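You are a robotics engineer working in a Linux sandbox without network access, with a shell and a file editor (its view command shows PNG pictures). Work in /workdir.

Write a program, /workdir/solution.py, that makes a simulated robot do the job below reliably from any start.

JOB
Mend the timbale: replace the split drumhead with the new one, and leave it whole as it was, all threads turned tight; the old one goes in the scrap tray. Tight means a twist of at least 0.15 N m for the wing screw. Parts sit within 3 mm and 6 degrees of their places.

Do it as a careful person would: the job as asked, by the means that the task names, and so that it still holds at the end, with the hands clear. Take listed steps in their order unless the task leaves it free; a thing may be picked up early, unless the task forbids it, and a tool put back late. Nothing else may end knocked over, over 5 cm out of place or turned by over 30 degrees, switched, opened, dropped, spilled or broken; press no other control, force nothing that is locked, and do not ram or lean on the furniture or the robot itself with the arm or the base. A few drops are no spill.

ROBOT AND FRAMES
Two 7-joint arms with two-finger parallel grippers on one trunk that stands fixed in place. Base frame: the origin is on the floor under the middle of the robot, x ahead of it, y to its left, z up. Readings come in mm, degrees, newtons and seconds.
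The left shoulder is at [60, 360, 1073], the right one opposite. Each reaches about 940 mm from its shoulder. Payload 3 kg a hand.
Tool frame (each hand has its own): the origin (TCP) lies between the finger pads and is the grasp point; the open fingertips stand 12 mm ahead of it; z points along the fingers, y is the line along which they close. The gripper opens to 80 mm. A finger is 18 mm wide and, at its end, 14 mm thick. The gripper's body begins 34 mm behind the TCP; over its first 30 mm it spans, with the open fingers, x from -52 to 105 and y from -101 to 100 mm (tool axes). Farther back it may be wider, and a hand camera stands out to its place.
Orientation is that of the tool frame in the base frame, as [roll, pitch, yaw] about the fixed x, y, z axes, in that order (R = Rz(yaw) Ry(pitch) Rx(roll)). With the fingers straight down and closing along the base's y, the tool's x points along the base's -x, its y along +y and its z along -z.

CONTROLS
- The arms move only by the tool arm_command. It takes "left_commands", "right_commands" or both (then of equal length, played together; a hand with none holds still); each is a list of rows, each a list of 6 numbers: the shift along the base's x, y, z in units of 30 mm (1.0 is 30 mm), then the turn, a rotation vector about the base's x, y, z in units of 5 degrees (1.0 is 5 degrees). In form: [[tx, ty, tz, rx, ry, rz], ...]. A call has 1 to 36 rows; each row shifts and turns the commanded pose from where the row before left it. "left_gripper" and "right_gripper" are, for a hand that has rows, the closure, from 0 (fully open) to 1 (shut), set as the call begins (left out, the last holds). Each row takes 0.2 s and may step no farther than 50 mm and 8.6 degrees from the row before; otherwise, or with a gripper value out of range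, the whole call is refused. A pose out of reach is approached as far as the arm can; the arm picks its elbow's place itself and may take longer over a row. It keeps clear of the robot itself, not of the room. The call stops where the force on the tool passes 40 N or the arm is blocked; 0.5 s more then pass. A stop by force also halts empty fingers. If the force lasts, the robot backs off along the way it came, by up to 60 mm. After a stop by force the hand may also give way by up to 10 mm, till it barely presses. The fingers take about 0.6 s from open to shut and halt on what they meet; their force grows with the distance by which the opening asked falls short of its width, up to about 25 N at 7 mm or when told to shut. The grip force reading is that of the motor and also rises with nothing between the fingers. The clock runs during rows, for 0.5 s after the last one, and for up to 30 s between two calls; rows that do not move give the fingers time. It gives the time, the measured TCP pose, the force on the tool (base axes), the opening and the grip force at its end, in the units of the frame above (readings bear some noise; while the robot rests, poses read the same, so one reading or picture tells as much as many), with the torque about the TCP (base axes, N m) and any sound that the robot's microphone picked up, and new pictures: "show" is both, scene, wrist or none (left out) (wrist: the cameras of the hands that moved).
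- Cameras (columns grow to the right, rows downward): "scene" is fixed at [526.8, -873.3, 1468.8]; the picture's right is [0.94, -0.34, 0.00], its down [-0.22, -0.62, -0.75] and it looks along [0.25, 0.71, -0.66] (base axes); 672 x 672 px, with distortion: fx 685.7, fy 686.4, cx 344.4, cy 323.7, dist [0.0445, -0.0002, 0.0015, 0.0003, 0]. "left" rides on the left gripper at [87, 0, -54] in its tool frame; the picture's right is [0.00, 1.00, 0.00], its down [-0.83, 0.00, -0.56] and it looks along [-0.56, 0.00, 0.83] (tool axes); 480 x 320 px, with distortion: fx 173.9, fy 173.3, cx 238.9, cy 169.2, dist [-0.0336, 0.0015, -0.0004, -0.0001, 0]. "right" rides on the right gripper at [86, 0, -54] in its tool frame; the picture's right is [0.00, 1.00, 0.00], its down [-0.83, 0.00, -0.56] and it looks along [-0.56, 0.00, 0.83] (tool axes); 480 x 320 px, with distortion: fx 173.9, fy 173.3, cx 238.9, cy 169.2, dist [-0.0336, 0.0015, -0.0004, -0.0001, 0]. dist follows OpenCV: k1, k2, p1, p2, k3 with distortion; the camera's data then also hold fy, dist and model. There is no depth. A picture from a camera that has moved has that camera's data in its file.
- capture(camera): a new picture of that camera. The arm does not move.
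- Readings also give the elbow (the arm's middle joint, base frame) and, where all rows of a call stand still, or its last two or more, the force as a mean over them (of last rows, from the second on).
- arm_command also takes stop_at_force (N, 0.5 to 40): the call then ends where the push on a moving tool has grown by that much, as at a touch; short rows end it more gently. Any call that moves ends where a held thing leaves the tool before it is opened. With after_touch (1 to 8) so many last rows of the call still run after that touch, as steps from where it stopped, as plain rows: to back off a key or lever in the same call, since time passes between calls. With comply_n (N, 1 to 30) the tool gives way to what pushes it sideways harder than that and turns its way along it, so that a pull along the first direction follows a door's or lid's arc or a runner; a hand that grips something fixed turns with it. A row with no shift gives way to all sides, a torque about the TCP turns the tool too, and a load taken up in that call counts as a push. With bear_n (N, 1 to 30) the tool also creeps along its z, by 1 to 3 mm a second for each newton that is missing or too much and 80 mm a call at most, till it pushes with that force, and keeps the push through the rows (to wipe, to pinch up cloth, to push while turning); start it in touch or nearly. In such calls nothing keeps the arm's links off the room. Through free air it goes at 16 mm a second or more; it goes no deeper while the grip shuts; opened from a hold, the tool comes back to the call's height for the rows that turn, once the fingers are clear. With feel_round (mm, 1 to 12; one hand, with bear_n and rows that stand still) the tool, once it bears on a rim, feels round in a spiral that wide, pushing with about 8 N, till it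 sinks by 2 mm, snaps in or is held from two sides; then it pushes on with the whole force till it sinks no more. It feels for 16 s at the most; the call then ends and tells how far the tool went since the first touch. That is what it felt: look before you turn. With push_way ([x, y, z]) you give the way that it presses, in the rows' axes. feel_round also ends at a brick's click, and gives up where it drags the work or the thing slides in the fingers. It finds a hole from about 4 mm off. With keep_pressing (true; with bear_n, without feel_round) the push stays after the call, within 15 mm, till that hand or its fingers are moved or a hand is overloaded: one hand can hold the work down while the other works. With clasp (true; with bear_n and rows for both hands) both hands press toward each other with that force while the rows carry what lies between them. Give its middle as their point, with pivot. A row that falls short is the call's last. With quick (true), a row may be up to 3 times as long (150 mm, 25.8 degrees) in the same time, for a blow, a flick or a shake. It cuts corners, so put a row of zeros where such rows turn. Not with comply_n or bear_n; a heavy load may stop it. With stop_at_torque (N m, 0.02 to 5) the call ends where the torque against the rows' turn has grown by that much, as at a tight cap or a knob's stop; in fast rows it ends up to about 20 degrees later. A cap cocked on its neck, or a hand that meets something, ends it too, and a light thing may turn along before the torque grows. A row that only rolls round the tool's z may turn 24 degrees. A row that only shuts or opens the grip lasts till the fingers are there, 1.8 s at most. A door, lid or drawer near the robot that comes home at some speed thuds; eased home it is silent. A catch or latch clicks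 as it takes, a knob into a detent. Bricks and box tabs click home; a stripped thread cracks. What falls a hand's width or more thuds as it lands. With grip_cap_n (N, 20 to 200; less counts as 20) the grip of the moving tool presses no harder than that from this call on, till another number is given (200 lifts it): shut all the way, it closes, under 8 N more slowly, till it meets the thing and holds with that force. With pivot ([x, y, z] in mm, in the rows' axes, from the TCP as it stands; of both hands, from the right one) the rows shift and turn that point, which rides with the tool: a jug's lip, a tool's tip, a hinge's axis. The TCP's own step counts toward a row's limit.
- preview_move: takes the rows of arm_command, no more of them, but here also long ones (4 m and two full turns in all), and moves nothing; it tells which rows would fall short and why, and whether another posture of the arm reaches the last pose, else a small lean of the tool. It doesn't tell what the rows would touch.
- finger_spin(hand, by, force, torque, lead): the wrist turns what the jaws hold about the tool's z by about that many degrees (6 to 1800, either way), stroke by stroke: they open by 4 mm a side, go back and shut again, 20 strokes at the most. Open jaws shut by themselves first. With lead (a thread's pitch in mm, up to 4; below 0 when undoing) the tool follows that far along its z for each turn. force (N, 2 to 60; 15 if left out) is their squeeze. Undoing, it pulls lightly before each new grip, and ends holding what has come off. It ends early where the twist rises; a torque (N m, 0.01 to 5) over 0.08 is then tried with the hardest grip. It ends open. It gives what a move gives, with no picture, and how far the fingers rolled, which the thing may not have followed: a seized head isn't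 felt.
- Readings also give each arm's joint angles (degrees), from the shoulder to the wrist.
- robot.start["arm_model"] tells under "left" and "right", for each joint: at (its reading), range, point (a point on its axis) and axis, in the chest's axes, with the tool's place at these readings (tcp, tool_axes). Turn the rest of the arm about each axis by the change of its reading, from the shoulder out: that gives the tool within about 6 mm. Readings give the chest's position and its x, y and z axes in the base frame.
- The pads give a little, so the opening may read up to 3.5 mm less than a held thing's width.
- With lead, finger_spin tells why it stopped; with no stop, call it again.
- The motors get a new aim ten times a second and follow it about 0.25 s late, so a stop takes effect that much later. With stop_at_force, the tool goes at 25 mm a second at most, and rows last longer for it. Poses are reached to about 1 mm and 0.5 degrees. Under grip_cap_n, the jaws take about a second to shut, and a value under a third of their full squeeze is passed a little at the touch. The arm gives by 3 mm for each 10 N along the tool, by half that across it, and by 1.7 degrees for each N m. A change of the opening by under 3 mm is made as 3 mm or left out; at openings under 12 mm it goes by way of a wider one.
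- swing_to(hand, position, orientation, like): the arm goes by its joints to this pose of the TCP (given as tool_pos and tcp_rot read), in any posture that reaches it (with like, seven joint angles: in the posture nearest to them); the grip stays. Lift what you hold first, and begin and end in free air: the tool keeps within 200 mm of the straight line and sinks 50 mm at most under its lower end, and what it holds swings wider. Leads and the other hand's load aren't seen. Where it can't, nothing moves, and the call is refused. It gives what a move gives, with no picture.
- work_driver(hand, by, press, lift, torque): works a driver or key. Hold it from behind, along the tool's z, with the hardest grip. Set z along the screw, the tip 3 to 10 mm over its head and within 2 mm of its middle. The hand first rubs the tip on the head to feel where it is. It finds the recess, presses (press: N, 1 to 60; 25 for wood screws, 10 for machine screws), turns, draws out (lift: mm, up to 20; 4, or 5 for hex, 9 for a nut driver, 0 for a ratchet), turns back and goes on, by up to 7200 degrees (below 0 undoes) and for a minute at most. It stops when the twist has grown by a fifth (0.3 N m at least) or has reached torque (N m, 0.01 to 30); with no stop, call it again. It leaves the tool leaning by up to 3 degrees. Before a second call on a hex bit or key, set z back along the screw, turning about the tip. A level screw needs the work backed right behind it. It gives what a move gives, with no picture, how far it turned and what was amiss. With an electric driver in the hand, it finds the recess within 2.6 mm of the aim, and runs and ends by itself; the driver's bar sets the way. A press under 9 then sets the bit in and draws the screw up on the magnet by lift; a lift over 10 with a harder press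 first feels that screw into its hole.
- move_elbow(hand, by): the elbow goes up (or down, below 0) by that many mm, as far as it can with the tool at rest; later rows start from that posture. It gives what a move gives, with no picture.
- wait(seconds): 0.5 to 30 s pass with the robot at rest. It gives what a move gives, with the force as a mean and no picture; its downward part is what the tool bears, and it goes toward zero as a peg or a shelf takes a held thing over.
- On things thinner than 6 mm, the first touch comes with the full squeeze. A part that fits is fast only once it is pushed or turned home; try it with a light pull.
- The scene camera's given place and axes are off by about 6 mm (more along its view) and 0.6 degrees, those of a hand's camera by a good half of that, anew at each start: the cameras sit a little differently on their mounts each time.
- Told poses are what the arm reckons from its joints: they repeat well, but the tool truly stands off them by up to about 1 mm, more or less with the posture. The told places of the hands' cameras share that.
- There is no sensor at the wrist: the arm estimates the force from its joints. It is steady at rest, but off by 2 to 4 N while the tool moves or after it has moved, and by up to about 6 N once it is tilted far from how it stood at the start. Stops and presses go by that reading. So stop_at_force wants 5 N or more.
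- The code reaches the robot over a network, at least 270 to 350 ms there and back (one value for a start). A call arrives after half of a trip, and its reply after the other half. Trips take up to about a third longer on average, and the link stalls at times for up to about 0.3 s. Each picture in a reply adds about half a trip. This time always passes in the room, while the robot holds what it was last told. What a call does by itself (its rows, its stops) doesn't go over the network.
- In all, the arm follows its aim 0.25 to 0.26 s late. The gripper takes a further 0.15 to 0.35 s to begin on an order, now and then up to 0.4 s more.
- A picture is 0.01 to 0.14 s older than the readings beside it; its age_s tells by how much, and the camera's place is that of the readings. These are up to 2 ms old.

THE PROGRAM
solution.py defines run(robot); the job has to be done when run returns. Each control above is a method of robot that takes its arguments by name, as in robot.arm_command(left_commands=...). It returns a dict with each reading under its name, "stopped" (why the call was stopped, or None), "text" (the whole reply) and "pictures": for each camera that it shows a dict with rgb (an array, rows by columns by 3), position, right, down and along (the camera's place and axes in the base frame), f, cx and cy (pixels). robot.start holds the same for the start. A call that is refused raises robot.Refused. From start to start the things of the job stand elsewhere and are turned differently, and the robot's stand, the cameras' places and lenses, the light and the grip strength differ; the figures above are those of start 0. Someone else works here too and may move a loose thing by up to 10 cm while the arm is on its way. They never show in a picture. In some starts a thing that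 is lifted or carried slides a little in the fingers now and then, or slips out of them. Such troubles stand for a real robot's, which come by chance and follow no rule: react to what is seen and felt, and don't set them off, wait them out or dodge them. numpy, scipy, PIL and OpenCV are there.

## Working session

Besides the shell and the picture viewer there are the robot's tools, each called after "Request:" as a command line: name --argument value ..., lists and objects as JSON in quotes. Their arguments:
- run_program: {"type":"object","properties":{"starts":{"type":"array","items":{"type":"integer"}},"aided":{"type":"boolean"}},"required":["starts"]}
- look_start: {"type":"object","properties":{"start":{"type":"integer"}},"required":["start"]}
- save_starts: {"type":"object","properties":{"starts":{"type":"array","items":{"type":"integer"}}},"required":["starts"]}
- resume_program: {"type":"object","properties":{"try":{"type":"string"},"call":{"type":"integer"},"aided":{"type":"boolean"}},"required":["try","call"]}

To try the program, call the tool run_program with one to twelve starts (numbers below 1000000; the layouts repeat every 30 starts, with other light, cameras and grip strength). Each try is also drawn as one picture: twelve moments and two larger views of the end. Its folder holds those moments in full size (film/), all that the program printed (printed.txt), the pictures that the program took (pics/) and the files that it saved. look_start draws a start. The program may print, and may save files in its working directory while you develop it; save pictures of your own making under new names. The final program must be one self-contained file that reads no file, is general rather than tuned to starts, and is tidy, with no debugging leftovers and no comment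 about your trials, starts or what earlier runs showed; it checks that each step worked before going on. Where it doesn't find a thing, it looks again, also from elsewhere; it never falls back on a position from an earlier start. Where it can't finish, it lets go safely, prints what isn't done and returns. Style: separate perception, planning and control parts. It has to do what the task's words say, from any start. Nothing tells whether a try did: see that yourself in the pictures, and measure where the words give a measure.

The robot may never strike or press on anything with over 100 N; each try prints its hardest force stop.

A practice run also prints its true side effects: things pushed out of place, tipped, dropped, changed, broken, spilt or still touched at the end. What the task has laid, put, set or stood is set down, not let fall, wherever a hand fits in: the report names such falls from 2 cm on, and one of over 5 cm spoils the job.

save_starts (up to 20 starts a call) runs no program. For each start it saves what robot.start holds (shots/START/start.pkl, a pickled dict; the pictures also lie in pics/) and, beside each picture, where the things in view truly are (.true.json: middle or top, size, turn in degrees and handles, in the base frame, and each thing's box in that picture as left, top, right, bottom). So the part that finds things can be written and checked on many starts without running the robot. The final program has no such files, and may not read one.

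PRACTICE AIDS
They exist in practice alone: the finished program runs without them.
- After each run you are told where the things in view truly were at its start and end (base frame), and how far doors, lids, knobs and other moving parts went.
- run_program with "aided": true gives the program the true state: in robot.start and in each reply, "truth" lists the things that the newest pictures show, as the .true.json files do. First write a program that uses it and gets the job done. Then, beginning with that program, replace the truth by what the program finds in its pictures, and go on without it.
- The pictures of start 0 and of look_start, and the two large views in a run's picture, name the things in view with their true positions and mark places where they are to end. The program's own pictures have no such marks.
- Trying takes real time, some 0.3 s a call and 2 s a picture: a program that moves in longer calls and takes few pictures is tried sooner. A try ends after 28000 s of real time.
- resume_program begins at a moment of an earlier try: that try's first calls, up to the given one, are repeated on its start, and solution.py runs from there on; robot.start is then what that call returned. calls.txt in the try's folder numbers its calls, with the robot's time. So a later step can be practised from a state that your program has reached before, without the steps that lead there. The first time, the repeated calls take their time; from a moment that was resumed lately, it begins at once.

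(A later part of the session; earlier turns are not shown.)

```bash
cd /workdir; cat src/00_head* src/05_parts* src/10_geometry*
```

```text
"""Replace a timbale's split drumhead with a two-armed robot.

Lengths are in mm, angles in degrees, and poses in the robot's base frame unless stated otherwise.
The file has five parts: geometry, perception, planning, control, and the job itself.
"""
import contextlib
import itertools
import math

import cv2
import numpy as np
from scipy import ndimage, signal
from scipy.spatial.transform import Rotation


# The parts. A head's or hoop's frame lies in the middle of its foot, the shell's in the middle of its rim,
# a screw's halfway along it with x along the wing, and the tray's and rack's in the middle of their tops.
HEAD_RADIUS, RING_HEIGHT = 84.0, 7.0
FILM_RADIUS, FILM_HEIGHT = 77.3, 10.7
HOOP_PROFILE = [(87.2, 0.0), (87.6, 6.0), (84.2, 20.0)]     # radius, height
HOOP_WALL, HOOP_BORE, HOOP_HEIGHT = 81.0, 80.5, 21.0
HOOP_FLAT = 9.0                                             # a flat of the wall lies this far round from mid-side
EAR_RADIUS, EAR_WIDTH, EAR_HEIGHT = 8.2, 14.8, 7.5
SHELL_RADIUS, SHELL_HEIGHT = 76.2, 90.0
LUG_RADIUS, LUG_MOUTH, LUG_DEPTH = 6.6, 3.7, 36.0
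HEAD_DEPTH, HOOP_DEPTH = 9.0, 7.0                           # how far their feet sit under the shell's rim
SCREW_PLACES = 70.0 * np.array([(1, 1, 0), (-1, 1, 0), (-1, -1, 0), (1, -1, 0)])
WING_TOP, WING_MIDDLE = 37.5, 31.0
THREAD_DEPTH, THREAD_ANGLE = 5.0, 2300.0
WING_CORNERS = np.array([(end * x, face * y, z) for end in (-1, 1) for face in (-1, 1) for x, y, z in (
    (13.5, 1.75, 0.0), (13.5, 2.95, -1.2), (14.7, 1.75, -1.2), (14.7, 1.75, -10.5), (13.5, 2.95, -10.5),
    (4.5, 2.35, -16.5))]) + [0, 0, WING_TOP]
TRAY_WIDTH, TRAY_HEIGHT, TRAY_DEPTH = 200.0, 22.0, 18.0
RACK_HEIGHT, RACK_HOLES = 30.0, np.array([-75.0, -25.0, 25.0, 75.0])

# The gripper, in the tool's frame, with y counted from a pad's face.
FINGERTIP, WIDE_OPEN = 12.0, 80.0
FINGER_SECTION = [(-1, 13), (16, 13), (-1, -12), (50, -34), (20, -40)]
PAD_OUTLINE = np.array([(7.3, 2, 11.6), (7.3, 10, 11.6), (7.3, 10, -3), (-11.7, 10, -3), (-11.7, 2, -3)])


# The arms; places are given for the left one.
SHOULDER = np.array([60.0, 360.0, 1073.0])
ARM_REACH, WRIST_ABOVE, WRIST_BEHIND = 711.0, 207.0, 88.0   # shoulder to wrist; from an upright tool to the wrist
ROLL_MIDDLE, ROLL_RANGE = -45.0, 152.0                      # the last joint goes this far to either side
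SIDEWAYS_POSTURE = [-13, 58, 20, 85, 68, 60, -40]
HOME = np.array([450.0, 420.0, 1050.0])
LOOKOUTS = np.array([(560, 270, 1080), (620, 280, 945), (700, 430, 990), (680, 190, 1010)], float)
ROUND_VIEW, CLOSE_VIEWS = (0, -88, -175), ((60, -40, -135), (20, -90, -175), (60, 0, -60, -120))
BENCH_LEVEL, TRAVEL_HEIGHT = 820.0, 1020.0

# The work.
CROSSWISE, UNDO, DRIVE = (0, 2, 1, 3), 1, -1
HALF_TURNS_OUT, HALF_TURNS_IN = 14, 8                       # quick turns: more than a thread takes, and well less
ROUND_ANGLE = 450.0                                         # how far a screw is tightened before the next one
GRIP_OVER_HOOP = 38.6                                       # round a wing, the fingertips just clear the hoop
HELD_DEPTH = 3.5                                            # a pinched head's edge behind the fingertips
CARRY_TILT = -8.0                                           # its weight then draws it into the pinch
PRISED_OPEN = 0.45                                          # a hoop that tips in the pinch opens it by more
FARTHEST_MOVE = 108.0                                       # how far a thing is looked for round its last place
TIGHT_TWIST = 0.22                                          # N m, with a margin over the 0.15 asked for

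# ======================================================================================== geometry

UP = np.array([0.0, 0.0, 1.0])


def turn(vector):
    """Rotation matrix of a rotation vector given in degrees."""
    return Rotation.from_rotvec(np.radians(vector)).as_matrix()


def turn_vector(matrix):
    return np.degrees(Rotation.from_matrix(matrix).as_rotvec())


def orthonormal(matrix):
    u, _, v = np.linalg.svd(np.array(matrix, float))
    return u @ v


def heading(angle):
    """Level unit vector at an angle from the x axis."""
    return np.array([math.cos(math.radians(angle)), math.sin(math.radians(angle)), 0.0])


def bearing(vector):
    return math.degrees(math.atan2(vector[1], vector[0]))


def wrap(angle, period=360.0, middle=0.0):
    """The angle's equivalent within half a period of the middle."""
    return (angle - middle + period / 2) % period - period / 2 + middle


def gap(a, b):
    """Level distance between two points."""
    return math.hypot(a[0] - b[0], a[1] - b[1])


def at_height(point, z):
    return np.array([point[0], point[1], z], float)


def unit(vectors):
    return vectors / np.maximum(np.linalg.norm(vectors, axis=-1, keepdims=True), 1e-9)


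class Pose:
    """A rigid frame: its origin p and its axes, the columns of R."""

    def __init__(self, p, R=np.eye(3)):
        self.p, self.R = np.array(p, float), np.array(R, float)

    @classmethod
    def level(cls, p, yaw=0.0):
        return cls(p, turn(yaw * UP))

    @classmethod
    def mean(cls, poses):
        return cls(np.mean([pose.p for pose in poses], 0), orthonormal(np.mean([pose.R for pose in poses], 0)))

    def __matmul__(self, other):
        return Pose(self.out(other.p), self.R @ other.R)

    def __add__(self, shift):
        return Pose(self.p + shift, self.R)

    def __sub__(self, shift):
        return Pose(self.p - shift, self.R)

    def inverse(self):
        return Pose(-self.p @ self.R, self.R.T)

    def out(self, points):
        """Points of this frame in the outer frame."""
        return np.asarray(points) @ self.R.T + self.p

    def into(self, points):
        return (np.asarray(points) - self.p) @ self.R

    def nudged(self, step):
        """Shifted by step[:3] and turned by step[3:], both along its own axes."""
        return self @ Pose(step[:3], turn(step[3:]))

    @property
    def yaw(self):
        return bearing(self.R[:, 0])

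    @property
    def tilt(self):
        return math.degrees(math.acos(min(1.0, abs(self.R[2, 2]))))
```

```bash
cd /workdir; cat src/20_view* src/22_fit* src/24_camera*
```

```text
# ====================================================================================== perception

class View:
    """One picture of a hand camera, with the camera's pose and the pixels its own hand hides."""

    def __init__(self, picture, camera, tool, opening):
        self.camera, self.tool, self.opening = camera, tool, opening
        self.focal = np.array([picture["f"], picture.get("fy", picture["f"])], float)
        self.centre = np.array([picture["cx"], picture["cy"]], float)
        self.lens = np.array(picture.get("dist", np.zeros(5)), float)
        rgb = np.asarray(picture["rgb"], np.float32)[..., :3] / 255
        self.lab = cv2.GaussianBlur(cv2.cvtColor(rgb, cv2.COLOR_RGB2Lab), (0, 0), 0.6)
        self.clear = self._clear_pixels()

    def project(self, points):
        local = self.camera.into(points)
        depth = np.maximum(local[..., 2], 1e-3)
        x, y = np.clip(local[..., 0] / depth, -2.5, 2.5), np.clip(local[..., 1] / depth, -2.5, 2.5)
        k1, k2, p1, p2, k3 = self.lens
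        r2 = x * x + y * y
        radial = 1 + r2 * (k1 + r2 * (k2 + r2 * k3))
        u = x * radial + 2 * p1 * x * y + p2 * (r2 + 2 * x * x)
        v = y * radial + 2 * p2 * x * y + p1 * (r2 + 2 * y * y)
        return np.stack([u, v], -1) * self.focal + self.centre

    def top_view(self, level, middle, reach, step):
        """The picture redrawn on a level plane: the plane's points, their colours, and which of them show."""
        offsets = np.stack(np.meshgrid(span(reach[0], step), span(reach[1], step), [0.0], indexing="ij"), -1)
        points = at_height(middle, level) + offsets[:, :, 0]
        pixels = self.project(points)
        return points, self.sample(pixels), self.shows(pixels)

    def darkness(self, points):
        """How black each point looks (0 to 1); a hidden point counts as half."""
        pixels = self.project(points)
        bright = np.percentile(self.lab[..., 0], 75)
        return np.where(self.shows(pixels), np.clip(3.0 - 5.0 * self.sample(pixels)[..., 0] / bright, 0, 1), 0.5)

    def sample(self, pixels):
        """Lab colours at these pixels."""
        return self._look_up(self.lab, pixels, cv2.INTER_CUBIC, cv2.BORDER_REPLICATE)

    def shows(self, pixels):
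        return self._look_up(self.clear, pixels, cv2.INTER_NEAREST, cv2.BORDER_CONSTANT)[..., 0] > 0

    @staticmethod
    def _look_up(image, pixels, interpolation, border):
        grid = np.asarray(pixels, np.float32)
        flat = grid.reshape(-1, grid.shape[-2], 2)
        return cv2.remap(image, flat, None, interpolation, borderMode=border).reshape(*grid.shape[:-1], -1)

    def _clear_pixels(self):
        clear = np.zeros(self.lab.shape[:2], np.uint8)
        clear[2:int(0.9 * len(clear)), 2:-2] = 1
        for side in (-1, 1):
            corners = [(x, side * (self.opening / 2 + y), z) for x in (-11, 11) for y, z in FINGER_SECTION]
            cv2.fillConvexPoly(clear, cv2.convexHull(self.project(self.tool.out(corners)).astype(np.int32)), 0)
        return clear


class Edges:
    """Points on a part's edges, in its own frame, with the edges' directions.

    Where `dark` is set, the edge runs anticlockwise, as the camera sees it, round the darker side.
    """

    def __init__(self, points, directions, dark):
        self.points, self.directions = np.reshape(points, (-1, 3)), np.reshape(directions, (-1, 3))
        self.dark = np.broadcast_to(dark, len(self.points))

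    def __add__(self, other):
        return Edges(np.vstack([self.points, other.points]), np.vstack([self.directions, other.directions]),
                     np.r_[self.dark, other.dark])

    def where(self, keep):
        return Edges(self.points[keep], self.directions[keep], self.dark[keep])

    @classmethod
    def line(cls, start, end, spacing, dark=False):
        run = np.subtract(end, start, dtype=float)
        count = max(1, int(np.linalg.norm(run) / spacing))
        return cls(start + np.outer((np.arange(count) + 0.5) / count, run), np.tile(run, (count, 1)), dark)

    @classmethod
    def loop(cls, corners, spacing, dark=False):
        runs = np.roll(corners, -1, 0) - corners
        lengths = np.linalg.norm(runs, axis=1)
        ends = np.cumsum(lengths)
        marks = np.arange(spacing / 2, ends[-1], spacing)
        side = np.searchsorted(ends, marks)
        share = 1 - (ends[side] - marks) / lengths[side]
        return cls(corners[side] + share[:, None] * runs[side], runs[side], dark)

    @classmethod
    def silhouette(cls, corners, eye, spacing, dark=False):
        """The outline of the corners' convex hull as seen from the eye."""
        ahead = unit(corners.mean(0) - eye)
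        across = unit(np.cross(ahead, np.eye(3)[np.argmin(np.abs(ahead))]))
        rays = corners - eye
        flat = rays @ np.c_[across, np.cross(across, ahead)] / np.maximum(rays @ ahead, 1e-3)[:, None]
        return cls.loop(corners[cv2.convexHull(flat.astype(np.float32), returnPoints=False)[:, 0]], spacing, dark)


def circle(radius, z, count=72):
    """Corners of a level circle, anticlockwise from above."""
    angles = np.arange(count) * 2 * np.pi / count
    return np.c_[radius * np.cos(angles), radius * np.sin(angles), np.full(count, z)]


def edge_normals(view, points, directions, pose):
    """The edge points' pixels, and the unit normals there, pointing away from the darker side."""
    pixels = view.project(pose.out(points))
    along = unit(view.project(pose.out(points + 0.1 * unit(directions))) - pixels)
    return pixels, along[..., ::-1] * [-1, 1]


def contrast_of(step, dark):
    """The strength of steps in Lab colour; across a dark edge only a rise in lightness counts."""
    return np.where(dark, 0.4 * np.maximum(step[..., 0], 0), np.linalg.norm(step * [1.0, 1.5, 1.5], axis=-1))


def distinctness(contrast):
    return contrast ** 2 / (contrast ** 2 + 5.0 ** 2)


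def match_edges(view, edges, pose, reach, masked):
    """Look for each model edge in the picture, about `reach` pixels to either side of where it should be.

    Returns the points in view, their normals in the picture, how far along these the edge lies,
    and how distinct it is (0 to 1).
    """
    pixels, normals = edge_normals(view, edges.points, edges.directions, pose)
    if masked:
        keep = view.shows(pixels)
        edges, pixels, normals = edges.where(keep), pixels[keep], normals[keep]
    if not len(pixels):
        return edges.points, normals, np.zeros(0), np.zeros(0)
    steps = span(2.5 * reach + 2, 0.5)
    probes = pixels[:, None] + steps[:, None] * normals[:, None]
    along = normals[:, None, ::-1] * [1, -1]
    profile = sum(view.sample(probes + side * along) for side in (-0.8, 0.0, 0.8)) / 3
    contrast = contrast_of(profile[:, 2:] - profile[:, :-2], edges.dark[:, None])
    before, middle, after = contrast[:, :-2], contrast[:, 1:-1], contrast[:, 2:]
    place = steps[2:-2] + 0.25 * (before - after) / np.minimum(before - 2 * middle + after, -1e-6)
    distinct = np.where((middle >= before) & (middle > after), distinctness(middle), 0)
    best = np.arange(len(pixels)), np.argmax(distinct * np.exp(-0.5 * (steps[2:-2] / reach) ** 2), axis=1)
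    return edges.points, normals, np.where(distinct[best] > 0, place[best], 0), distinct[best]


def fit_outline(views, outline, guess, spread, reach=3.0, masked=True):
    """Move a part from a guessed pose until its outline lies on the edges in the pictures.

    outline(eye) gives the Edges seen from a point of the part's frame. spread says how far the guess may be
    off along and about the part's axes. Returns the pose and the share of the outline that was found.
    """
    spread = np.maximum(spread, 1e-3)
    step, support = np.zeros(6), 0.0
    for width in np.r_[np.repeat(np.geomspace(reach, 1.0, 4), 3), 1.0, 1.0]:
        pose = guess.nudged(step)
        nudged = [guess.nudged(step + 0.01 * axis) for axis in np.eye(6)]
        normal_matrix, pull, found = np.diag(spread ** -2.0), -step / spread ** 2, []
        for view in views:
            edges = outline(pose.into(view.camera.p))
            points, normals, offset, distinct = match_edges(view, edges, pose, width, masked)
            pixels = view.project(pose.out(points))
            slopes = np.array([np.sum((view.project(n.out(points)) - pixels) * normals, 1) / 0.01 for n in nudged])
            weight = distinct / (1 + (offset / (0.7 * width)) ** 2) ** 2 / width
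            normal_matrix = normal_matrix + (slopes * weight) @ slopes.T
            pull = pull + (slopes * weight) @ offset
            found.append(distinct * np.exp(-0.5 * offset ** 2))
        step = step + np.linalg.solve(normal_matrix, pull)
        found = np.concatenate(found)
        support = found.sum() / max(len(found), 12)
    return guess.nudged(step), support


def support_of(fit):
    return fit[1]


def span(reach, step):
    return np.arange(-(reach // step), reach // step + 1) * step


def trial_points(points, xs, ys, zs, yaws):
    """Every combination of these shifts and turns as a step for Pose.nudged, and the points moved by each."""
    steps = np.array(list(itertools.product(xs, ys, zs, [0], [0], yaws)), float)
    return steps, np.einsum("kij,nj->kni", turn(steps[:, 3:]), points) + steps[:, None, :3]


def search_outline(views, outline, guess, xs, ys, zs=(0,), yaws=(0,)):
    """The best of these shifts and turns of a guessed pose, as a start for fit_outline."""
    score = 0.0
    for view in views:
        edges = outline(guess.into(view.camera.p))
        steps, points = trial_points(edges.points, xs, ys, zs, yaws)
        directions = trial_points(edges.directions, [0], [0], [0], yaws)[1]
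        directions = np.tile(directions, (len(steps) // len(yaws), 1, 1))
        pixels, normals = edge_normals(view, points, directions, guess)
        contrast = contrast_of(view.sample(pixels + normals) - view.sample(pixels - normals), edges.dark)
        score = score + np.where(view.shows(pixels), distinctness(contrast / 3), 0.2).sum(1)
    return guess.nudged(steps[np.argmax(score)])


def pad_edges(opening):
    """The edges of the two black finger pads that stand out clearly, in the tool's frame."""
    lines = []
    for side in (-1, 1):
        corners = (PAD_OUTLINE + [0, opening / 2, 0]) * [1, side, 1]
        for start, end in zip(corners, corners[1:]):
            start, end = (start, end)[::-side]
            lines.append(Edges.line(start + 0.15 * (end - start), end + 0.15 * (start - end), 1.0, dark=True))
    return sum(lines[1:], lines[0])


def camera_mount(view):
    """The camera's true pose on its hand, from where the finger pads show; None if they are not clear."""
    eye = view.tool.into(view.camera.p)
    edges = pad_edges(view.opening)
    edges.points = edges.points - eye
    told = view.tool @ Pose(eye)
    normals = edge_normals(view, edges.points, edges.directions, told)[1]
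    steps, points = trial_points(edges.points, span(12, 1), span(8, 1), span(12, 1), [0])
    pixels = view.project(told.out(points))
    outside, inside = view.sample(pixels + 1.5 * normals)[..., 0], view.sample(pixels - 1.5 * normals)[..., 0]
    score = np.clip(outside - inside, -5, 20) - 0.3 * np.maximum(inside - 25, 0)
    guess = told.nudged(steps[np.argmax(score.mean(1))])
    pose, support = fit_outline([view], lambda _: edges, guess, [3, 3, 3, 0.1, 0.1, 0.1], reach=2, masked=False)
    return Pose(eye) @ pose.inverse() @ view.camera if support > 0.35 else None


class HandCamera:
    """Turns a hand camera's pictures into views, and learns from the first few how it sits on its mount."""

    def __init__(self):
        self.told_mounts, self.seen_mounts = [], []

    def view(self, picture, tool, opening):
        told = Pose(picture["position"], orthonormal(np.transpose([picture[k] for k in ("right", "down", "along")])))
        self.told_mounts.append(tool.inverse() @ told)
        tool = told @ Pose.mean(self.told_mounts).inverse()
        if len(self.seen_mounts) < 5 and opening > 75:
            mount = camera_mount(View(picture, told, tool, opening))
            if mount is not None:
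                self.seen_mounts.append(mount)
        if not self.seen_mounts:
            return View(picture, told, tool, opening)
        middle = np.median([mount.p for mount in self.seen_mounts], 0)
        return View(picture, tool @ Pose(middle, Pose.mean(self.told_mounts).R), tool, opening)
```

```bash
cd /workdir; cat src/26_find* src/30_planning*
```

```text
def head_outline(eye):
    corners = np.vstack([circle(HEAD_RADIUS, 0), circle(HEAD_RADIUS, RING_HEIGHT), circle(FILM_RADIUS, FILM_HEIGHT)])
    return Edges.silhouette(corners, eye, 4.0) + Edges.loop(circle(FILM_RADIUS, FILM_HEIGHT), 6.0)


def hoop_outline(eye):
    corners = np.vstack([circle(radius, z) for radius, z in HOOP_PROFILE])
    return Edges.silhouette(corners, eye, 4.0) + Edges.loop(circle(HOOP_BORE, HOOP_HEIGHT), 6.0)


def outer_arcs(radius, z, share):
    """The outward parts of four small circles round the screws' places."""
    arcs = []
    for place in SCREW_PLACES:
        edges = Edges.loop(circle(radius, z, 24) + place, 1.5)
        arcs.append(edges.where((edges.points - place) @ unit(place) > radius * math.cos(math.pi * share)))
    return sum(arcs[1:], arcs[0])


def ear_outline(_):
    edges = outer_arcs(EAR_RADIUS, EAR_HEIGHT, 0.6)
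    for place, side in itertools.product(SCREW_PLACES, (-1, 1)):
        flank = place + side * EAR_WIDTH / 2 * np.cross(UP, unit(place)) + EAR_HEIGHT * UP
        edges += Edges.line(flank - 11 * unit(place), flank - 4 * unit(place), 1.5)
    return edges


def lug_outline(eye):
    """The lugs' tops, as far as a head on the shell would not hide them."""
    edges = outer_arcs(LUG_RADIUS, -LUG_DEPTH, 0.75) + outer_arcs(LUG_MOUTH, -LUG_DEPTH, 1.0)
    passing = edges.points + (eye - edges.points) * (LUG_DEPTH - 2) / (eye[2] + LUG_DEPTH)
    return edges.where(np.hypot(passing[:, 0], passing[:, 1]) > HEAD_RADIUS + 1)


def rim_outline(_):
    return Edges.loop(circle(SHELL_RADIUS, -0.5), 4.0)


def wing_outline(eye):
    return Edges.silhouette(WING_CORNERS, eye, 1.2, dark=True)


def find_discs(view, level):
    """Rough poses of level round things of a head's size, best first; `level` is any height near theirs."""
    step = 2.5
    points, lab, shown = view.top_view(level, view.tool.p + 80 * view.tool.R[:, 0], (480, 480), step)
    lab = cv2.GaussianBlur(lab * np.float32([1.0, 1.5, 1.5]), (0, 0), 0.8)
    slope = np.gradient(lab, axis=0) + 1j * np.gradient(lab, axis=1)
    doubled = np.sum(slope ** 2, axis=-1) * ndimage.binary_erosion(shown)
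    doubled = doubled / (np.abs(doubled) + 9.0)
    offsets = span(130, step)[:, None] + 1j * span(130, step)
    radii = np.arange(60.0, 125.0, step)
    votes = []
    for radius in radii:
        ring = np.exp(-0.5 * ((np.abs(offsets) - radius) / step) ** 2)
        votes.append(signal.fftconvolve(doubled, ring * np.exp(-2j * np.angle(offsets)) / ring.sum(), "same").real)
    best, size = np.max(votes, 0), radii[np.argmax(votes, 0)]
    peaks = np.argwhere((best == ndimage.maximum_filter(best, 21)) & (best > 0.15))
    peaks = sorted(map(tuple, peaks), key=lambda peak: -best[peak])[:5]
    return [Pose(view.camera.p + (points[peak] - view.camera.p) * 81.0 / size[peak]) for peak in peaks]


def fit_round(views, outline, guess, reach):
    """Fit a round part that lies near a guess or has been slid from there by up to `reach`.

    Returns its pose and the share of its outline that was found.
    """
    starts = [search_outline(views, outline, guess, span(10, 2), span(10, 2), span(12, 3)),
              search_outline(views, outline, guess, span(reach, 3), span(reach, 3))]
    starts = [search_outline(views, outline, start, span(3, 1), span(3, 1), span(3, 1.5)) for start in starts]
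    return max((fit_outline(views, outline, start, [4, 4, 4, 4, 4, 0]) for start in [guess, *starts]), key=support_of)


def is_split(views, head):
    """Whether a head's film shows a black tear."""
    film = head.out(np.vstack([circle(radius, FILM_HEIGHT, 4 * radius) for radius in range(4, 50, 3)]))
    return np.median([np.mean(view.darkness(film) > 0.75) for view in views]) > 0.01


def locate_head(views, guess, reach=FARTHEST_MOVE):
    pose, support = fit_round(views, head_outline, guess, reach)
    return pose if support > 0.42 else None


def fit_ears(views, hoop):
    """The hoop turned by the least that brings its ears onto those in the pictures, and how well they show."""
    start = search_outline(views, ear_outline, hoop, [0], [0], [0], span(45, 0.5))
    return fit_outline(views, ear_outline, start, [1, 1, 1, 0, 0, 1], reach=1.5)


def locate_hoop(views, guess, reach=FARTHEST_MOVE):
    pose, support = fit_round(views, hoop_outline, guess, reach)
    pose, ears = fit_ears(views, pose)
    if support < 0.4 or ears < 0.35:
        return None
    return fit_outline(views, lambda eye: hoop_outline(eye) + ear_outline(eye), pose, [2, 2, 2, 2, 2, 2], 1.5)[0]


def guess_screw(views, ear):
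    """Likely poses of a screw that stands in its ear or leans there, with how black their wings show."""
    inside = np.array([(x, y, z) for x in (-12.5, -6, 0, 6, 12.5) for y in (-1.5, 1.5) for z in (-1.5, -9)])
    outside = np.array([(x, 0, z) for x in (-18, 18) for z in (-2, -9)] + [(x, 0, 4) for x in (-9, 0, 9)])
    leans = np.array([(x, y, 0) for x in span(50, 3) for y in span(50, 3)])
    tilts = np.linalg.norm(leans, axis=1)
    guesses = []
    for lowest, highest, sunk in ((0, 9, 0), (0, 9, THREAD_DEPTH), (9, 50, 0)):
        for spin in range(0, 180, 15):
            axes = turn(leans[(lowest <= tilts) & (tilts < highest)]) @ turn(spin * UP)
            points = ear + np.einsum("kij,nj->kni", axes, np.vstack([inside, outside]) + (WING_TOP - sunk) * UP)
            dark = np.mean([view.darkness(points) for view in views], 0)
            score = dark[:, :len(inside)].mean(1) - 0.3 * dark[:, len(inside):].mean(1)
            guesses.append((score.max(), Pose(ear, axes[np.argmax(score)]) @ Pose(-sunk * UP)))
    return sorted(guesses, key=lambda guess: -guess[0])[:12]


def locate_screw(views, ear):
    """A screw's pose from its black wing; one that leans only a little is given as upright under its wing."""
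    fits = []
    for black, guess in guess_screw(views, ear):
        spread = [1.5, 1.5, 3, 4, 4, 10]
        if guess.tilt < 8.9:
            guess, spread = Pose.level(guess.out(WING_MIDDLE * UP) - WING_MIDDLE * UP, guess.yaw), [3, 3, 3, 0, 0, 10]
        pose, support = fit_outline(views, wing_outline, guess, spread)
        if support > 0.22:
            fits.append((support + 0.3 * black - 0.04 * (pose.tilt > 1), pose))
    return max(fits, key=lambda fit: fit[0])[1] if fits else None


def fit_rim(views, guess, reach):
    start = search_outline(views, rim_outline, guess, span(reach, 3), span(reach, 3))
    start = search_outline(views, rim_outline, start, span(3, 1), span(3, 1))
    return fit_outline(views, rim_outline, start, [3, 3, 0, 0, 0, 0], reach=2)


def fit_lugs(views, guess):
    start = search_outline(views, lug_outline, guess, span(2, 2), span(2, 2), [0], span(45, 1))
    start = search_outline(views, lug_outline, start, span(4, 1), span(4, 1), [0], span(3, 0.5))
    return fit_outline(views, lug_outline, start, [2, 2, 0, 0, 0, 2], reach=1.5)


def locate_shell(views, guess):
    """The standing shell's pose from its rim and its lugs, with or without a head on it."""
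    starts = [guess] + [fit_rim(views, guess, reach)[0] for reach in (12, FARTHEST_MOVE)]
    pose, support = max((fit_lugs(views, start) for start in starts), key=support_of)
    return Pose.level(pose.p, wrap(pose.yaw, 90)) if support > 0.35 else None


def locate_tray(views, guess):
    return find_tray(views, guess.p[2] - TRAY_HEIGHT)


def locate_rack(views, guess):
    return find_rack(views, guess.p[2] - RACK_HEIGHT)


def find_hoop(views, level):
    """The hoop, anywhere in the views: a disc of its size with four ears round it."""
    rated = []
    for view in views:
        for disc, scale in itertools.product(find_discs(view, level), np.arange(0.84, 1.1, 0.04)):
            guess = Pose(view.camera.p + (disc.p - view.camera.p) * scale - 12 * UP)
            guess = search_outline([view], hoop_outline, guess, span(12, 3), span(12, 3))
            pose, support = fit_outline(views, hoop_outline, guess, [4, 4, 4, 0, 0, 0], reach=1.5)
            rated.append((support + fit_ears(views, pose)[1], pose))
    return locate_hoop(views, max(rated, key=lambda entry: entry[0])[1], 3.0) if rated else None


def on_bench(pose, board):
    """Whether a thing could be at this height: not under the board, and not over the drum."""
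    return -15 < pose.p[2] - board < SHELL_HEIGHT + 35


def find_head(views, board, split):
    for view in views:
        for disc in find_discs(view, board + 70):
            head = locate_head([view], disc - 8 * UP, 15)
            if head is not None and on_bench(head, board) and is_split([view], head) == split:
                return head
    return None


def find_shell(views, board):
    level = board + SHELL_HEIGHT
    fits = [fit_rim(views, Pose(at_height(disc.p, level)), 24) for view in views for disc in find_discs(view, level)]
    pose, support = max(fits, key=support_of, default=(None, 0))
    return pose if support > 0.4 else None


def find_tray(views, board):
    """The red square tray that stands on the board."""
    for view in views:
        points, lab, shown = view.top_view(board + TRAY_HEIGHT, view.tool.p, (480, 480), 2.0)
        red = ndimage.binary_opening(shown & (lab[..., 1] > 22) & (lab[..., 1] > 0.95 * lab[..., 2]), iterations=2)
        labels, count = ndimage.label(red)
        for label in range(1, count + 1):
            middle, sides, yaw = cv2.minAreaRect(points[labels == label][:, :2].astype(np.float32))
            if np.all(np.abs(np.array(sides) - TRAY_WIDTH - 5) < 22):
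                guess = Pose.level(at_height(middle, board + TRAY_HEIGHT), wrap(yaw, 90))
                return fit_outline([view], tray_outline, guess, [6, 6, 0, 0, 0, 3], reach=5)[0]
    return None


def tray_outline(eye):
    corners = [(x * half, y * half, z) for x in (-1, 1) for y in (-1, 1)
               for half, z in ((TRAY_WIDTH / 2, 0), (TRAY_WIDTH / 2 - 2, -TRAY_HEIGHT))]
    return Edges.silhouette(np.array(corners), eye, 6.0)


def find_rack(views, board):
    """The rack, by its row of four holes; its x points across it, away from the robot."""
    for view in views:
        points, lab, shown = view.top_view(board + RACK_HEIGHT, view.tool.p, (300, 300), 1.0)
        light = lab[..., 0]
        surround = ndimage.grey_closing(light, size=(1, 11))
        surround = np.minimum(surround, ndimage.grey_closing(light, size=(11, 1)))
        hole = cv2.GaussianBlur((surround - light) / (surround + 20) * shown, (0, 0), 1.5)
        peaks = np.argwhere((hole == ndimage.maximum_filter(hole, 9)) & (hole > 0.08))
        spots = np.array([points[tuple(peak)] for peak in sorted(peaks, key=lambda peak: -hole[tuple(peak)])[:150]])
        rows = []
        for first, last in itertools.combinations(spots, 2):
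            if abs(gap(first, last) - np.ptp(RACK_HOLES)) < 5:
                middle, along = (first + last) / 2, unit(last - first)
                inner = middle + np.outer(RACK_HOLES[1:3], along)
                miss = np.linalg.norm(spots[:, None] - inner, axis=-1).min(0).max()
                between = view.sample(view.project(middle + np.outer([-60, -50, -40, -10, 0, 10, 40, 50, 60], along)))
                if miss < 2.5 and between[:, 1:].std(0).max() < 5 and between[:, 2].mean() > 8:
                    rows.append((miss, Pose.level(middle, wrap(bearing(along) + 90, 180))))
        if rows:
            return min(rows, key=lambda row: row[0])[1]
    return None



# ======================================================================================== planning
# `side` is 1 for the left arm and -1 for the right one; a course is the level direction the fingers point in.

FINGERS_DOWN = np.diag([-1.0, 1.0, -1.0])


def shoulder(side):
    return SHOULDER * [1, side, 1]


def azimuth(side, point):
    return bearing(point - shoulder(side))


def overreach(side, pose):
    """By how much the arm is too short for a tool pose; 0 within its reach."""
    x, y, z = pose.into(shoulder(side))
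    return max(0.0, math.hypot(math.hypot(x, y) - WRIST_BEHIND, z + WRIST_ABOVE) - ARM_REACH)


def upright(side, point, yaw):
    """Tool pose with the fingers down, leaning outward no more than the arm needs to reach the point."""
    hinge = np.cross(heading(azimuth(side, point)), UP)
    poses = (Pose(point, turn(lean * hinge) @ turn(yaw * UP) @ FINGERS_DOWN) for lean in np.arange(0, 36, 0.5))
    return min(poses, key=lambda pose: overreach(side, pose))


def sideways(side, course, tilt):
    """Tool axes with one finger over the other, tilted down along a course, the camera toward the robot."""
    along = turn(tilt * heading(course + 90)) @ heading(course)
    across = -side * heading(course + 90)
    return np.c_[across, np.cross(along, across), along]


def posture(side, pose):
    """Joint angles near which the arm takes this pose comfortably."""
    if pose.tilt > 45:
        return SIDEWAYS_POSTURE
    return [-side * azimuth(side, pose.p), 25, 0, 105, 0, 50, wrist_roll(side, pose.p, pose.yaw + 180)]


def wrist_roll(side, point, yaw):
    """The last joint's angle of an upright hand at this yaw."""
    return wrap(side * (yaw - azimuth(side, point)), 360, ROLL_MIDDLE)


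def middle_yaw(side, point):
    """The yaw at which an upright hand over the point has its wrist in the middle of its range."""
    return azimuth(side, point) + side * ROLL_MIDDLE


def split_turn(start, goal, roll_near):
    """The turn between two tool poses, as a tipping of the tool's z and a roll about it near roll_near."""
    axis = np.cross(start.R[:, 2], goal.R[:, 2])
    tipping = unit(axis) * math.degrees(math.atan2(np.linalg.norm(axis), start.R[:, 2] @ goal.R[:, 2]))
    return tipping, wrap(bearing((turn(tipping) @ start.R).T @ goal.R[:, 0]), 360, roll_near)


def straight_path(start, shift, tipping, roll, count):
    """The poses that make this move from a pose in equal steps."""
    return [Pose(start.p + share * shift, turn(share * tipping) @ start.R @ turn(share * roll * UP))
            for share in np.arange(1, count + 1) / count]


def rows_through(poses):
    """The rows of arm_command that lead from each pose to the next."""
    return [np.r_[(after.p - before.p) / 30, turn_vector(after.R @ before.R.T) / 5].tolist()
            for before, after in zip(poses, poses[1:])]


def wing_grasp(side, wing, hoop, yaw):
    """Tool pose round a wing that stands at this point."""
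    pose = upright(side, at_height(wing, hoop.p[2] + GRIP_OVER_HOOP), yaw)
    return pose + 0.4 * pose.tilt * UP


def shell_under(hoop, board):
    return Pose.level(at_height(hoop.p, board + SHELL_HEIGHT), hoop.yaw)


def lug_mouth(shell, ear, misses):
    """Where to stand a screw: on the lug under its ear, and after some misses a little beside it, by turns."""
    mouth = min(shell.out(SCREW_PLACES - LUG_DEPTH * UP), key=lambda point: gap(point, ear))
    return mouth + (1.3 * heading(137 * misses) if misses > 2 else 0)


def leaning(x, y, z, course, tilt, lift):
    """The frame of a screw that leans toward a course about the point x, y, z, and is drawn out by `lift`."""
    return Pose([x, y, z], turn(course * UP) @ turn([0, tilt, 0])) @ Pose(lift * UP)


def beside_lug(screw, mouth, leeway):
    """The leaning pose of a screw that has missed its lug's mouth; None if it stands in it."""
    if screw.tilt > 1:
        return screw
    wing = screw.out(WING_MIDDLE * UP)
    return leaning(*wing, bearing(wing - mouth), 8, -WING_MIDDLE) if gap(wing, mouth) >= leeway else None


def righting_stages(screw, course, tipped, swung, mouth):
    """A leaning screw's way onto its lug, as arguments for `leaning`; the nearer to upright, the higher it is drawn."""
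    rest = screw.tilt - max(tipped, 0)
    ways = [(course, screw.tilt), (course, rest), (course + swung, rest), (course + swung, min(rest, 20))]
    return np.array([(*screw.p, course, screw.tilt, 0)]
                    + [(*screw.p, way, tilt, np.interp(tilt, [20, 40], [12, 2])) for way, tilt in ways]
                    + [(*mouth + WING_TOP * UP, course + swung, 0, lift) for lift in (12, 0)])


def righting(side, screw, hoop, mouth):
    """Tool poses that pinch a leaning screw by its wing, draw it up, and stand it on its lug's mouth.

    The hand begins tipped toward the screw's lean and tips back with the screw. Where the arm could not follow,
    it first swings the screw round in its ear, though not against the hoop's wall.
    """
    roll = wrist_roll(side, screw.p, bearing(screw.R[:, 2]) + 180) - ROLL_MIDDLE
    usable = np.clip(roll, -ROLL_RANGE, ROLL_RANGE)
    course, inward = bearing(screw.R[:, 2]) + side * (usable - roll), bearing(hoop.p - screw.p)
    room = min(55, abs(wrap(course - inward)))
    swings = [swung for swung in [0, *side * (span(ROLL_RANGE, 8) - usable)]
              if np.abs(wrap(np.linspace(course, course + swung) - inward)).min() >= room]
    fallen = leaning(*screw.p, course, screw.tilt, 0)
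    plans = []
    for tipped, swung in itertools.product((min(12, screw.tilt), 6, 0, -4, -8), swings):
        place = at_height(fallen.out((WING_MIDDLE - 3) * UP), hoop.p[2] + GRIP_OVER_HOOP + abs(tipped) / 8)
        grip = fallen.inverse() @ leaning(*place, course, tipped, 0) @ Pose([0, 0, 0], np.diag([1, -1, -1]))
        stages = righting_stages(screw, course, tipped, swung, mouth)
        short = max(overreach(side, leaning(*stage) @ grip) for stage in stages)
        plans.append((10 * short + abs(swung) - 4 * tipped, stages, grip))
    _, stages, grip = min(plans, key=lambda plan: plan[0])
    return [leaning(*stage) @ grip for first, last in zip(stages, stages[1:])
            for stage in np.linspace(first, last, 1 + math.ceil(np.max(np.abs(last - first) / [2, 2, 2, 6, 3, 2])))]


def overhangs_head(screw, hoop):
    """Whether a screw leans so far that its foot would come down on the head."""
    return gap(screw.out(-WING_TOP * UP), hoop.p) < HEAD_RADIUS + 6


def hoop_grasp(side, droop=0.0):
    """Tool pose, in the hoop's frame, that pinches a flat of its wall; a carried hoop droops from the pinch."""
    out = heading(side * (90 - HOOP_FLAT))
    axes = turn(droop * np.cross(UP, out)) @ turn(-side * HOOP_FLAT * UP) @ FINGERS_DOWN
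    return Pose(HOOP_WALL * out + (HOOP_HEIGHT + 2.5) * UP, axes)


def parking_place(rack):
    """Where the hoop rests on the rack, with its screws hanging down on both sides."""
    return rack @ Pose([6.0, 0.0, 0.0])


def on_pad(side, edge, course, tilt, depth, opening=WIDE_OPEN):
    """Tool pose in which a head's lower edge lies on the lower pad, `depth` behind the fingertip."""
    axes = sideways(side, course, tilt)
    return Pose(edge + axes @ [0, -side * opening / 2, depth - FINGERTIP], axes)


def near_edge(head, course):
    """The point of a head's lower edge that a hand on this course meets first."""
    return head.out(-HEAD_RADIUS * unit(heading(course) @ head.R * [1, 1, 0]))


def scoop(side, head, course, board):
    """Tool poses that bring the lower finger before a head's edge, under it, and raise it.

    The hand tilts steeply where it would otherwise touch the board, and flattens as the edge comes up.
    """
    edge = near_edge(head, course)
    tilt = np.interp(edge[2] - board, [30, 60], [33, 15])
    depth, lift = (np.interp(tilt, [15, 33], ends) for ends in ([4.5, 8], [10, 16]))
    under = on_pad(side, edge - 2.5 * UP, course, tilt, depth)
    return under - 22 * heading(course), under, on_pad(side, edge + lift * UP, course, min(tilt, 18), depth)


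def course_between_rails(side, head, rails, board):
    """The course to a head on which the hand keeps nearest to the middle of the two rails that it lies on."""
    offset = rails.into(head.p)[0] / (HEAD_RADIUS + 30)
    best = np.clip(math.degrees(math.acos(np.clip(offset, -1, 1))), 75, 105)
    courses = rails.yaw - side * np.arange(best, 60, -1)
    farther = head + 3 * heading(azimuth(side, head.p))
    return min(courses, key=lambda course: max(overreach(side, pose) for pose in scoop(side, farther, course, board)))


def laying_down(side, tray):
    """Openings and tool poses that stand a head's far edge in the tray and let its near edge down on the pad."""
    course = tray.yaw - side * 45
    way = heading(course)
    stages = []
    for opening, slope, tilt, push in ((RING_HEIGHT, 30, 30, 0), (25, 26, 30, 2), (50, 22, 30, 4),
                                       (WIDE_OPEN, 17, 30, 6), (WIDE_OPEN, 8, 36, 7)):
        far_edge = tray.p - TRAY_DEPTH * UP + (HEAD_RADIUS - 7 + push) * way
        edge = far_edge + 2 * HEAD_RADIUS * (math.sin(math.radians(slope)) * UP - math.cos(math.radians(slope)) * way)
        stages.append((opening, on_pad(side, edge, course, tilt, HELD_DEPTH, opening)))
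    return stages


def hooking(side, shell, course):
    """Tool poses that hook a tilted head's far side over the shell's rim and draw it back against it."""
    tilt, way = 14, heading(course)
    along, normal = (turn(tilt * heading(course + 90)) @ np.c_[way, UP]).T
    film = shell.p + 9 * way + (72 * math.tan(math.radians(tilt)) - 4) * UP
    hooked = on_pad(side, film - HEAD_RADIUS * along - HEAD_DEPTH * normal, course, tilt, HELD_DEPTH, RING_HEIGHT)
    return hooked, hooked - 7.5 * way


def pushing(side, head, goal):
    """Tool poses before and after a push that centres a head over a point, with the fingertips at its height."""
    way = heading(bearing(goal - head.p))
    end = goal - (HEAD_RADIUS + 7) * way + FINGERTIP * UP
    yaw = wrap(bearing(way), 180, middle_yaw(side, end))
    return upright(side, end - (gap(head.p, goal) + 12) * way, yaw), upright(side, end, yaw)


def lies_askew(head, shell):
    """Whether a head lies on the shell's rim, off its middle."""
    return 3.5 < gap(head.p, shell.p) < SHELL_RADIUS and head.p[2] > shell.p[2] - 20


def sits_on(part, shell, depth):
    """Whether a head or the hoop sits level, in the middle of the shell, with its foot `depth` under the rim."""
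    return part.tilt < 1.7 and gap(part.p, shell.p) < 3.5 and abs(shell.p[2] - part.p[2] - depth) < 2.7


def lies_in(head, tray):
    offset = tray.into(head.p)
    return head.tilt < 4 and offset[2] < 6 - TRAY_DEPTH and np.abs(offset[:2]).max() < TRAY_WIDTH / 2 - HEAD_RADIUS + 8
```

```bash
cd /workdir; cat src/40_control*
```

```text
# ========================================================================================= control

class Trouble(Exception):
    """Something did not go as planned."""


class Hand:
    """One arm with its gripper and its camera."""

    def __init__(self, robot, name):
        self.robot, self.name, self.side = robot, name, 1 if name == "left" else -1
        self.camera, self.readings = HandCamera(), dict(robot.start)
        self.asked_opening, self.trail = WIDE_OPEN, []
        self._view(robot.start)

    @property
    def pose(self):
        axes = Rotation.from_euler("xyz", self._reading("tcp_rot"), degrees=True).as_matrix()
        return Pose(self._reading("tool_pos"), axes)

    @property
    def opening(self):
        return self._reading("opening")

    def look(self):
        return self._view(self._note(self.robot.capture(camera=self.name)))

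    def survey(self, point, height, yaws):
        """Views of a point from this far above it, with the camera on different sides."""
        views = []
        for yaw in yaws:
            self.move(upright(self.side, point + height * UP, self.side * yaw), opening=WIDE_OPEN)
            views.append(self.look())
        return views

    def jaws(self, opening, squeeze=200):
        self._play([self.pose] * 2, opening, grip_cap_n=squeeze)

    def move(self, goal, step=40.0, turn_step=8.0, opening=None):
        """Go straight to a pose, by at most `step` mm and `turn_step` degrees a row."""
        self.trail.clear()
        self._go(goal, step, turn_step, opening)

    def advance(self, goal, step=40.0, turn_step=8.0, opening=None, **options):
        """Like move, but remember the way for back_out."""
        self.trail.append((self.pose, self.asked_opening if opening is None else opening))
        self._go(goal, step, turn_step, opening, **options)

    def feel(self, goal, step, force):
        """Advance until something resists; returns how far short of the goal the tool is."""
        with contextlib.suppress(Trouble):
            self.advance(goal, step, stop_at_force=force)
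        return np.linalg.norm(goal.p - self.pose.p)

    def follow(self, path):
        """Go through closely spaced poses, as far as nothing resists."""
        self.trail.clear()
        self._play([self.pose] + path, None, stop_at_force=14)

    def back_out(self):
        """Retrace the latest advances, which puts a held thing back where it was; let go and rise clear."""
        trail, self.trail = self.trail, []
        for pose, opening in reversed(trail):
            if opening != self.asked_opening:
                self.jaws(opening)
            with contextlib.suppress(Trouble):
                self._go(pose, step=np.clip(np.linalg.norm(pose.p - self.pose.p) / 10, 4, 15), turn_step=4)
        if self.asked_opening < 20:
            self.jaws(36)
        with contextlib.suppress(Trouble):
            self.rise()

    def rise(self):
        pose = self.pose
        if pose.p[2] < TRAVEL_HEIGHT - 20:
            top = at_height(pose.p, TRAVEL_HEIGHT)
            self.move(Pose(top, pose.R) if pose.tilt > 45 else upright(self.side, top, pose.yaw + 180), step=30)

    def swing(self, goal):
        """Go to a pose high over the work by the joints, into a comfortable posture."""
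        self.trail.clear()
        self.rise()
        angles = Rotation.from_matrix(goal.R).as_euler("xyz", degrees=True)
        self._note(self.robot.swing_to(hand=self.name, position=goal.p.tolist(), orientation=angles.tolist(),
                                       like=[float(angle) for angle in posture(self.side, goal)]))
        self._check_arrival(goal)

    def go_home(self):
        home = upright(self.side, HOME * [1, self.side, 1], 0)
        if gap(self.pose.p, home.p) > 20:
            self.swing(home)

    def roll(self, goal, opening=None, pause=1, step=23.0, **options):
        """Set the jaws, steady the tool on the goal's axis for `pause` rows, then roll about it to the goal.

        Returns whether the roll was stopped early.
        """
        start = self.pose
        tipping, roll = self._turn_to(goal)
        count = max(1, math.ceil(abs(roll) / step))
        path = [start] + (straight_path(start, goal.p - start.p, tipping, 0.0, pause) if pause else [])
        path += straight_path(path[-1], np.zeros(3), np.zeros(3), roll, count)
        return self._play(path, opening, **options)

    def twist(self):
        """The clockwise twist that the hand exerts at rest, with an unknown offset."""
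        self._note(self.robot.wait(seconds=0.5))
        return self._reading("torque")[2]

    def _go(self, goal, step, turn_step, opening=None, **options):
        start = self.pose
        tipping, roll = self._turn_to(goal)
        shift = goal.p - start.p
        count = math.ceil(max(1, np.linalg.norm(shift) / step, math.hypot(np.linalg.norm(tipping), roll) / turn_step))
        self._play([start] + straight_path(start, shift, tipping, roll, count), opening, **options)
        self._check_arrival(goal)

    def _turn_to(self, goal):
        """The tipping and the roll that lead to the goal and keep the wrist within its range."""
        sweep = azimuth(self.side, goal.p) - azimuth(self.side, self.pose.p)
        return split_turn(self.pose, goal, self.side * (self._reading("joint angles")[6] - ROLL_MIDDLE) - sweep)

    def _check_arrival(self, goal):
        if self.readings.get("stopped"):
            raise Trouble(f"the {self.name} hand met something in its way")
        if np.linalg.norm(goal.p - self.pose.p) > 10:
            raise Trouble(f"the {self.name} hand cannot reach its goal")

    def _play(self, path, opening, **options):
        rows = rows_through(path)
        if opening is not None:
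            self.asked_opening = opening
            options[f"{self.name}_gripper"] = 1 - opening / WIDE_OPEN
        for first in range(0, len(rows), 36):
            reply = self._note(self.robot.arm_command(**{f"{self.name}_commands": rows[first:first + 36]}, **options))
            if reply["stopped"]:
                return True
        return False

    def _note(self, reply):
        self.readings.update(reply)
        return reply

    def _reading(self, key):
        return self.readings[f"{self.name}_{key}"]

    def _view(self, reply):
        return self.camera.view(reply["pictures"][self.name], self.pose, self.opening)


class WingTurner:
    """Turns one wing screw by half turns of the wrist; between them the jaws open and pass back round the wing.

    Quick half turns are made with the jaws as a loose slot, so that they do not push the drum about.
    """

    CLEAR, SLOT = 42.0, 9.0

    def __init__(self, hand, screw, hoop, direction):
        """Put the open jaws round the wing of an upright screw that is to be turned in this direction."""
        self.hand, self.wing, self.hoop, self.direction = hand, screw.out(WING_MIDDLE * UP), hoop, direction
        self.middle = middle_yaw(hand.side, self.wing)
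        self.yaw, self.end = wrap(screw.yaw, 180, self.middle - 60 * direction), self.middle + 90 * direction
        hand.move(self._grasp() + 36 * UP, opening=self.CLEAR)
        hand.advance(self._grasp(), step=6, stop_at_force=15)

    def run_in(self):
        """Turn the screw in a little: one that has just been set down on its thread cannot be turned back."""
        if self.yaw < self.middle - 60:
            self._go_back(DRIVE)
        self._grip(squeeze=20)
        self._roll(self.yaw - 90, step=6, stop_at_torque=0.3)

    def undo(self):
        """Break the screw loose slowly in a firm grip, and spin it out of its thread."""
        self._grip()
        self._roll(self.yaw + 60, step=6)
        self.spin(HALF_TURNS_OUT)

    def spin(self, half_turns):
        """Turn to the end of the wrist's stroke, and on by so many half turns."""
        if abs(self.end - self.yaw) > 10:
            self._roll(self.end, opening=self.SLOT, pause=4)
        for _ in range(half_turns):
            self._go_back(self.direction)
            self._roll(self.end, opening=self.SLOT, pause=4)

    def tighten(self, limit):
        """Turn slowly in a light grip until the screw is tight or the limit is passed; returns the angle."""
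        turned, slack = 0.0, self._grip(squeeze=20)
        while turned < limit:
            if abs(self.end - self.yaw) < 10:
                self._go_back(DRIVE)
                slack = self._grip(squeeze=20)
            before = self.yaw
            stopped = self._roll(max(self.end, self.yaw - 30), pause=0, step=6, stop_at_torque=0.3)
            turned += max(before - self.yaw, 2)
            if stopped or self.hand.opening > slack + 1:
                twist = self.hand.twist()
                self.hand.jaws(self.CLEAR)
                if twist - self.hand.twist() > TIGHT_TWIST:
                    return turned
                slack = min(slack + 0.4, self._grip(squeeze=20))
        return turned

    def leave(self):
        self.hand.jaws(self.CLEAR)
        self.hand.move(self.hand.pose + 40 * UP, step=14)

    def _grasp(self):
        return wing_grasp(self.hand.side, self.wing, self.hoop, self.yaw)

    def _grip(self, squeeze=200):
        self.hand.jaws(0, squeeze)
        if not 4 < self.hand.opening < 12:
            raise Trouble("the fingers do not hold a wing screw")
        return self.hand.opening

    def _go_back(self, direction):
        self._roll(self.yaw - 180 * direction, opening=self.CLEAR, pause=4)

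    def _roll(self, yaw, **options):
        self.yaw = yaw
        stopped = self.hand.roll(self._grasp(), **options)
        if stopped:
            self.yaw += split_turn(self.hand.pose, self._grasp(), 0)[1]
            if "stop_at_torque" not in options:
                raise Trouble("a wing screw does not turn")
        return stopped


def stand_screw_up(hand, screw, hoop, mouth):
    path = righting(hand.side, screw, hoop, mouth)
    hand.move(path[0] + 45 * UP, opening=56)
    hand.advance(path[0], step=6, stop_at_force=15)
    hand.jaws(0)
    if not 4 < hand.opening < 32:
        raise Trouble("the fingers do not hold a leaning screw")
    hand.follow(path)
    hand.jaws(40)
    hand.rise()


def carry(hand, goal, what, step=20.0, turn_step=4.0):
    """Advance with a pinched thing, and make sure that it is still there."""
    try:
        hand.advance(goal, step, turn_step)
    finally:
        if hand.opening < 1:
            hand.trail.clear()
            raise Trouble(f"{what} slipped out of the fingers")


def lift_hoop(hand, hoop):
    """Pinch the hoop's wall and lift it by stages; returns whether it came up level, held by no screw."""
    pinch = hoop @ hoop_grasp(hand.side)
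    hand.move(pinch + 60 * UP, opening=24)
    hand.advance(pinch + 20 * UP, step=14)
    hand.advance(pinch, step=5, stop_at_force=15)
    hand.jaws(0)
    held = hand.opening
    if not 1 < held < 5:
        raise Trouble("the fingers do not hold the hoop")
    return all(hand.feel(pinch + lift * UP, step=4, force=14) < 4 and hand.opening < held + PRISED_OPEN
               for lift in (24, 36, 50))


def set_hoop_down(hand, place, leeway):
    """Carry the pinched hoop, with its screws hanging in it, to a place; let go only if it gets down there."""
    goal, held = place @ hoop_grasp(hand.side, droop=1.3), hand.opening
    height = max(hand.pose.p[2] + 35, goal.p[2] + 85)
    carry(hand, Pose(at_height(hand.pose.p, height), hand.pose.R), "the hoop", step=14)
    carry(hand, Pose(at_height(goal.p, height), goal.R), "the hoop")
    carry(hand, goal + 22 * UP, "the hoop", step=14)
    if hand.feel(goal, step=2, force=20) > leeway or hand.opening > held + PRISED_OPEN:
        raise Trouble("the hoop does not go down level")
    hand.jaws(24)
    hand.move(hand.pose + 60 * UP, step=12)


def pinch_head(hand, head, course, board):
    """Raise a head's edge on the lower finger and pinch it by its ring; if the pinch reaches the film, go less deep."""
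    for less in (0, 1, 2):
        hand.advance(scoop(hand.side, head, course, board)[0], step=5, stop_at_force=15)
        seen = locate_head([hand.look()], head, reach=15)
        if seen is None or gap(seen.p, head.p) > 8:
            raise Trouble("a drumhead is no longer where it was")
        _, under, raised = scoop(hand.side, seen - less * heading(course), course, board)
        hand.advance(under, step=4, stop_at_force=15)
        hand.advance(raised, step=5.2, turn_step=4)
        hand.jaws(0)
        if hand.opening < 7.4:
            return
        hand.jaws(WIDE_OPEN)
        hand.move(under, step=5.2, turn_step=4)
        hand.move(under - 22 * heading(course), step=5)
        head = seen + 5 * heading(course)


def pick_head(hand, head, course, board):
    """Come up to a head along a course, pinch it, lift it and lean it back."""
    if near_edge(head, course)[2] < board + 22:
        raise Trouble("a drumhead lies too low for a finger to get under it")
    before = scoop(hand.side, head, course, board)[0] - 20 * heading(course)
    hand.swing(Pose(at_height(before.p, TRAVEL_HEIGHT), before.R))
    hand.advance(before + 40 * UP, step=25, opening=WIDE_OPEN)
    pinch_head(hand, head, course, board)
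    if not 4.5 < hand.opening < 7.4:
        hand.trail.clear()
        raise Trouble("the fingers do not hold a drumhead by its ring")
    lifted = Pose(at_height(hand.pose.p, board + 175), sideways(hand.side, course, CARRY_TILT))
    carry(hand, lifted, "a drumhead", step=13)
    carry(hand, lifted + 30 * UP, "a drumhead", step=15)


def bring_head(hand, goal):
    """Carry the pinched head over to a pose, and tip it forward only on the last of its way down."""
    over = Pose(goal.p + 55 * UP, sideways(hand.side, bearing(goal.R[:, 2]), CARRY_TILT))
    carry(hand, Pose(at_height(over.p, hand.pose.p[2]), over.R), "a drumhead")
    carry(hand, over, "a drumhead", step=14)
    carry(hand, goal, "a drumhead", step=8, turn_step=5)


def push_head(hand, head, goal):
    before, after = pushing(hand.side, head, goal)
    hand.swing(upright(hand.side, at_height(before.p, TRAVEL_HEIGHT), before.yaw + 180))
    hand.advance(before + 35 * UP, step=25, opening=24)
    hand.advance(before, step=5, stop_at_force=10)
    hand.feel(after, step=3, force=6)
    hand.move(before, step=10)
    hand.rise()


def lay_head_in_tray(hand, tray):
    (_, standing), *stages = laying_down(hand.side, tray)
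    bring_head(hand, standing)
    for opening, pose in stages:
        hand.jaws(opening)
        hand.move(pose, step=5, turn_step=2)
    hand.move(pose - 22 * pose.R[:, 2], step=6)


def seat_head(hand, shell, course):
    hooked, drawn = hooking(hand.side, shell, course)
    bring_head(hand, hooked)
    hand.advance(drawn, step=2)
    hand.jaws(WIDE_OPEN)
    hand.move(drawn - 16 * heading(course) - 2 * UP, step=5)
    hand.move(drawn - 30 * heading(course) + 60 * UP, step=12)
```

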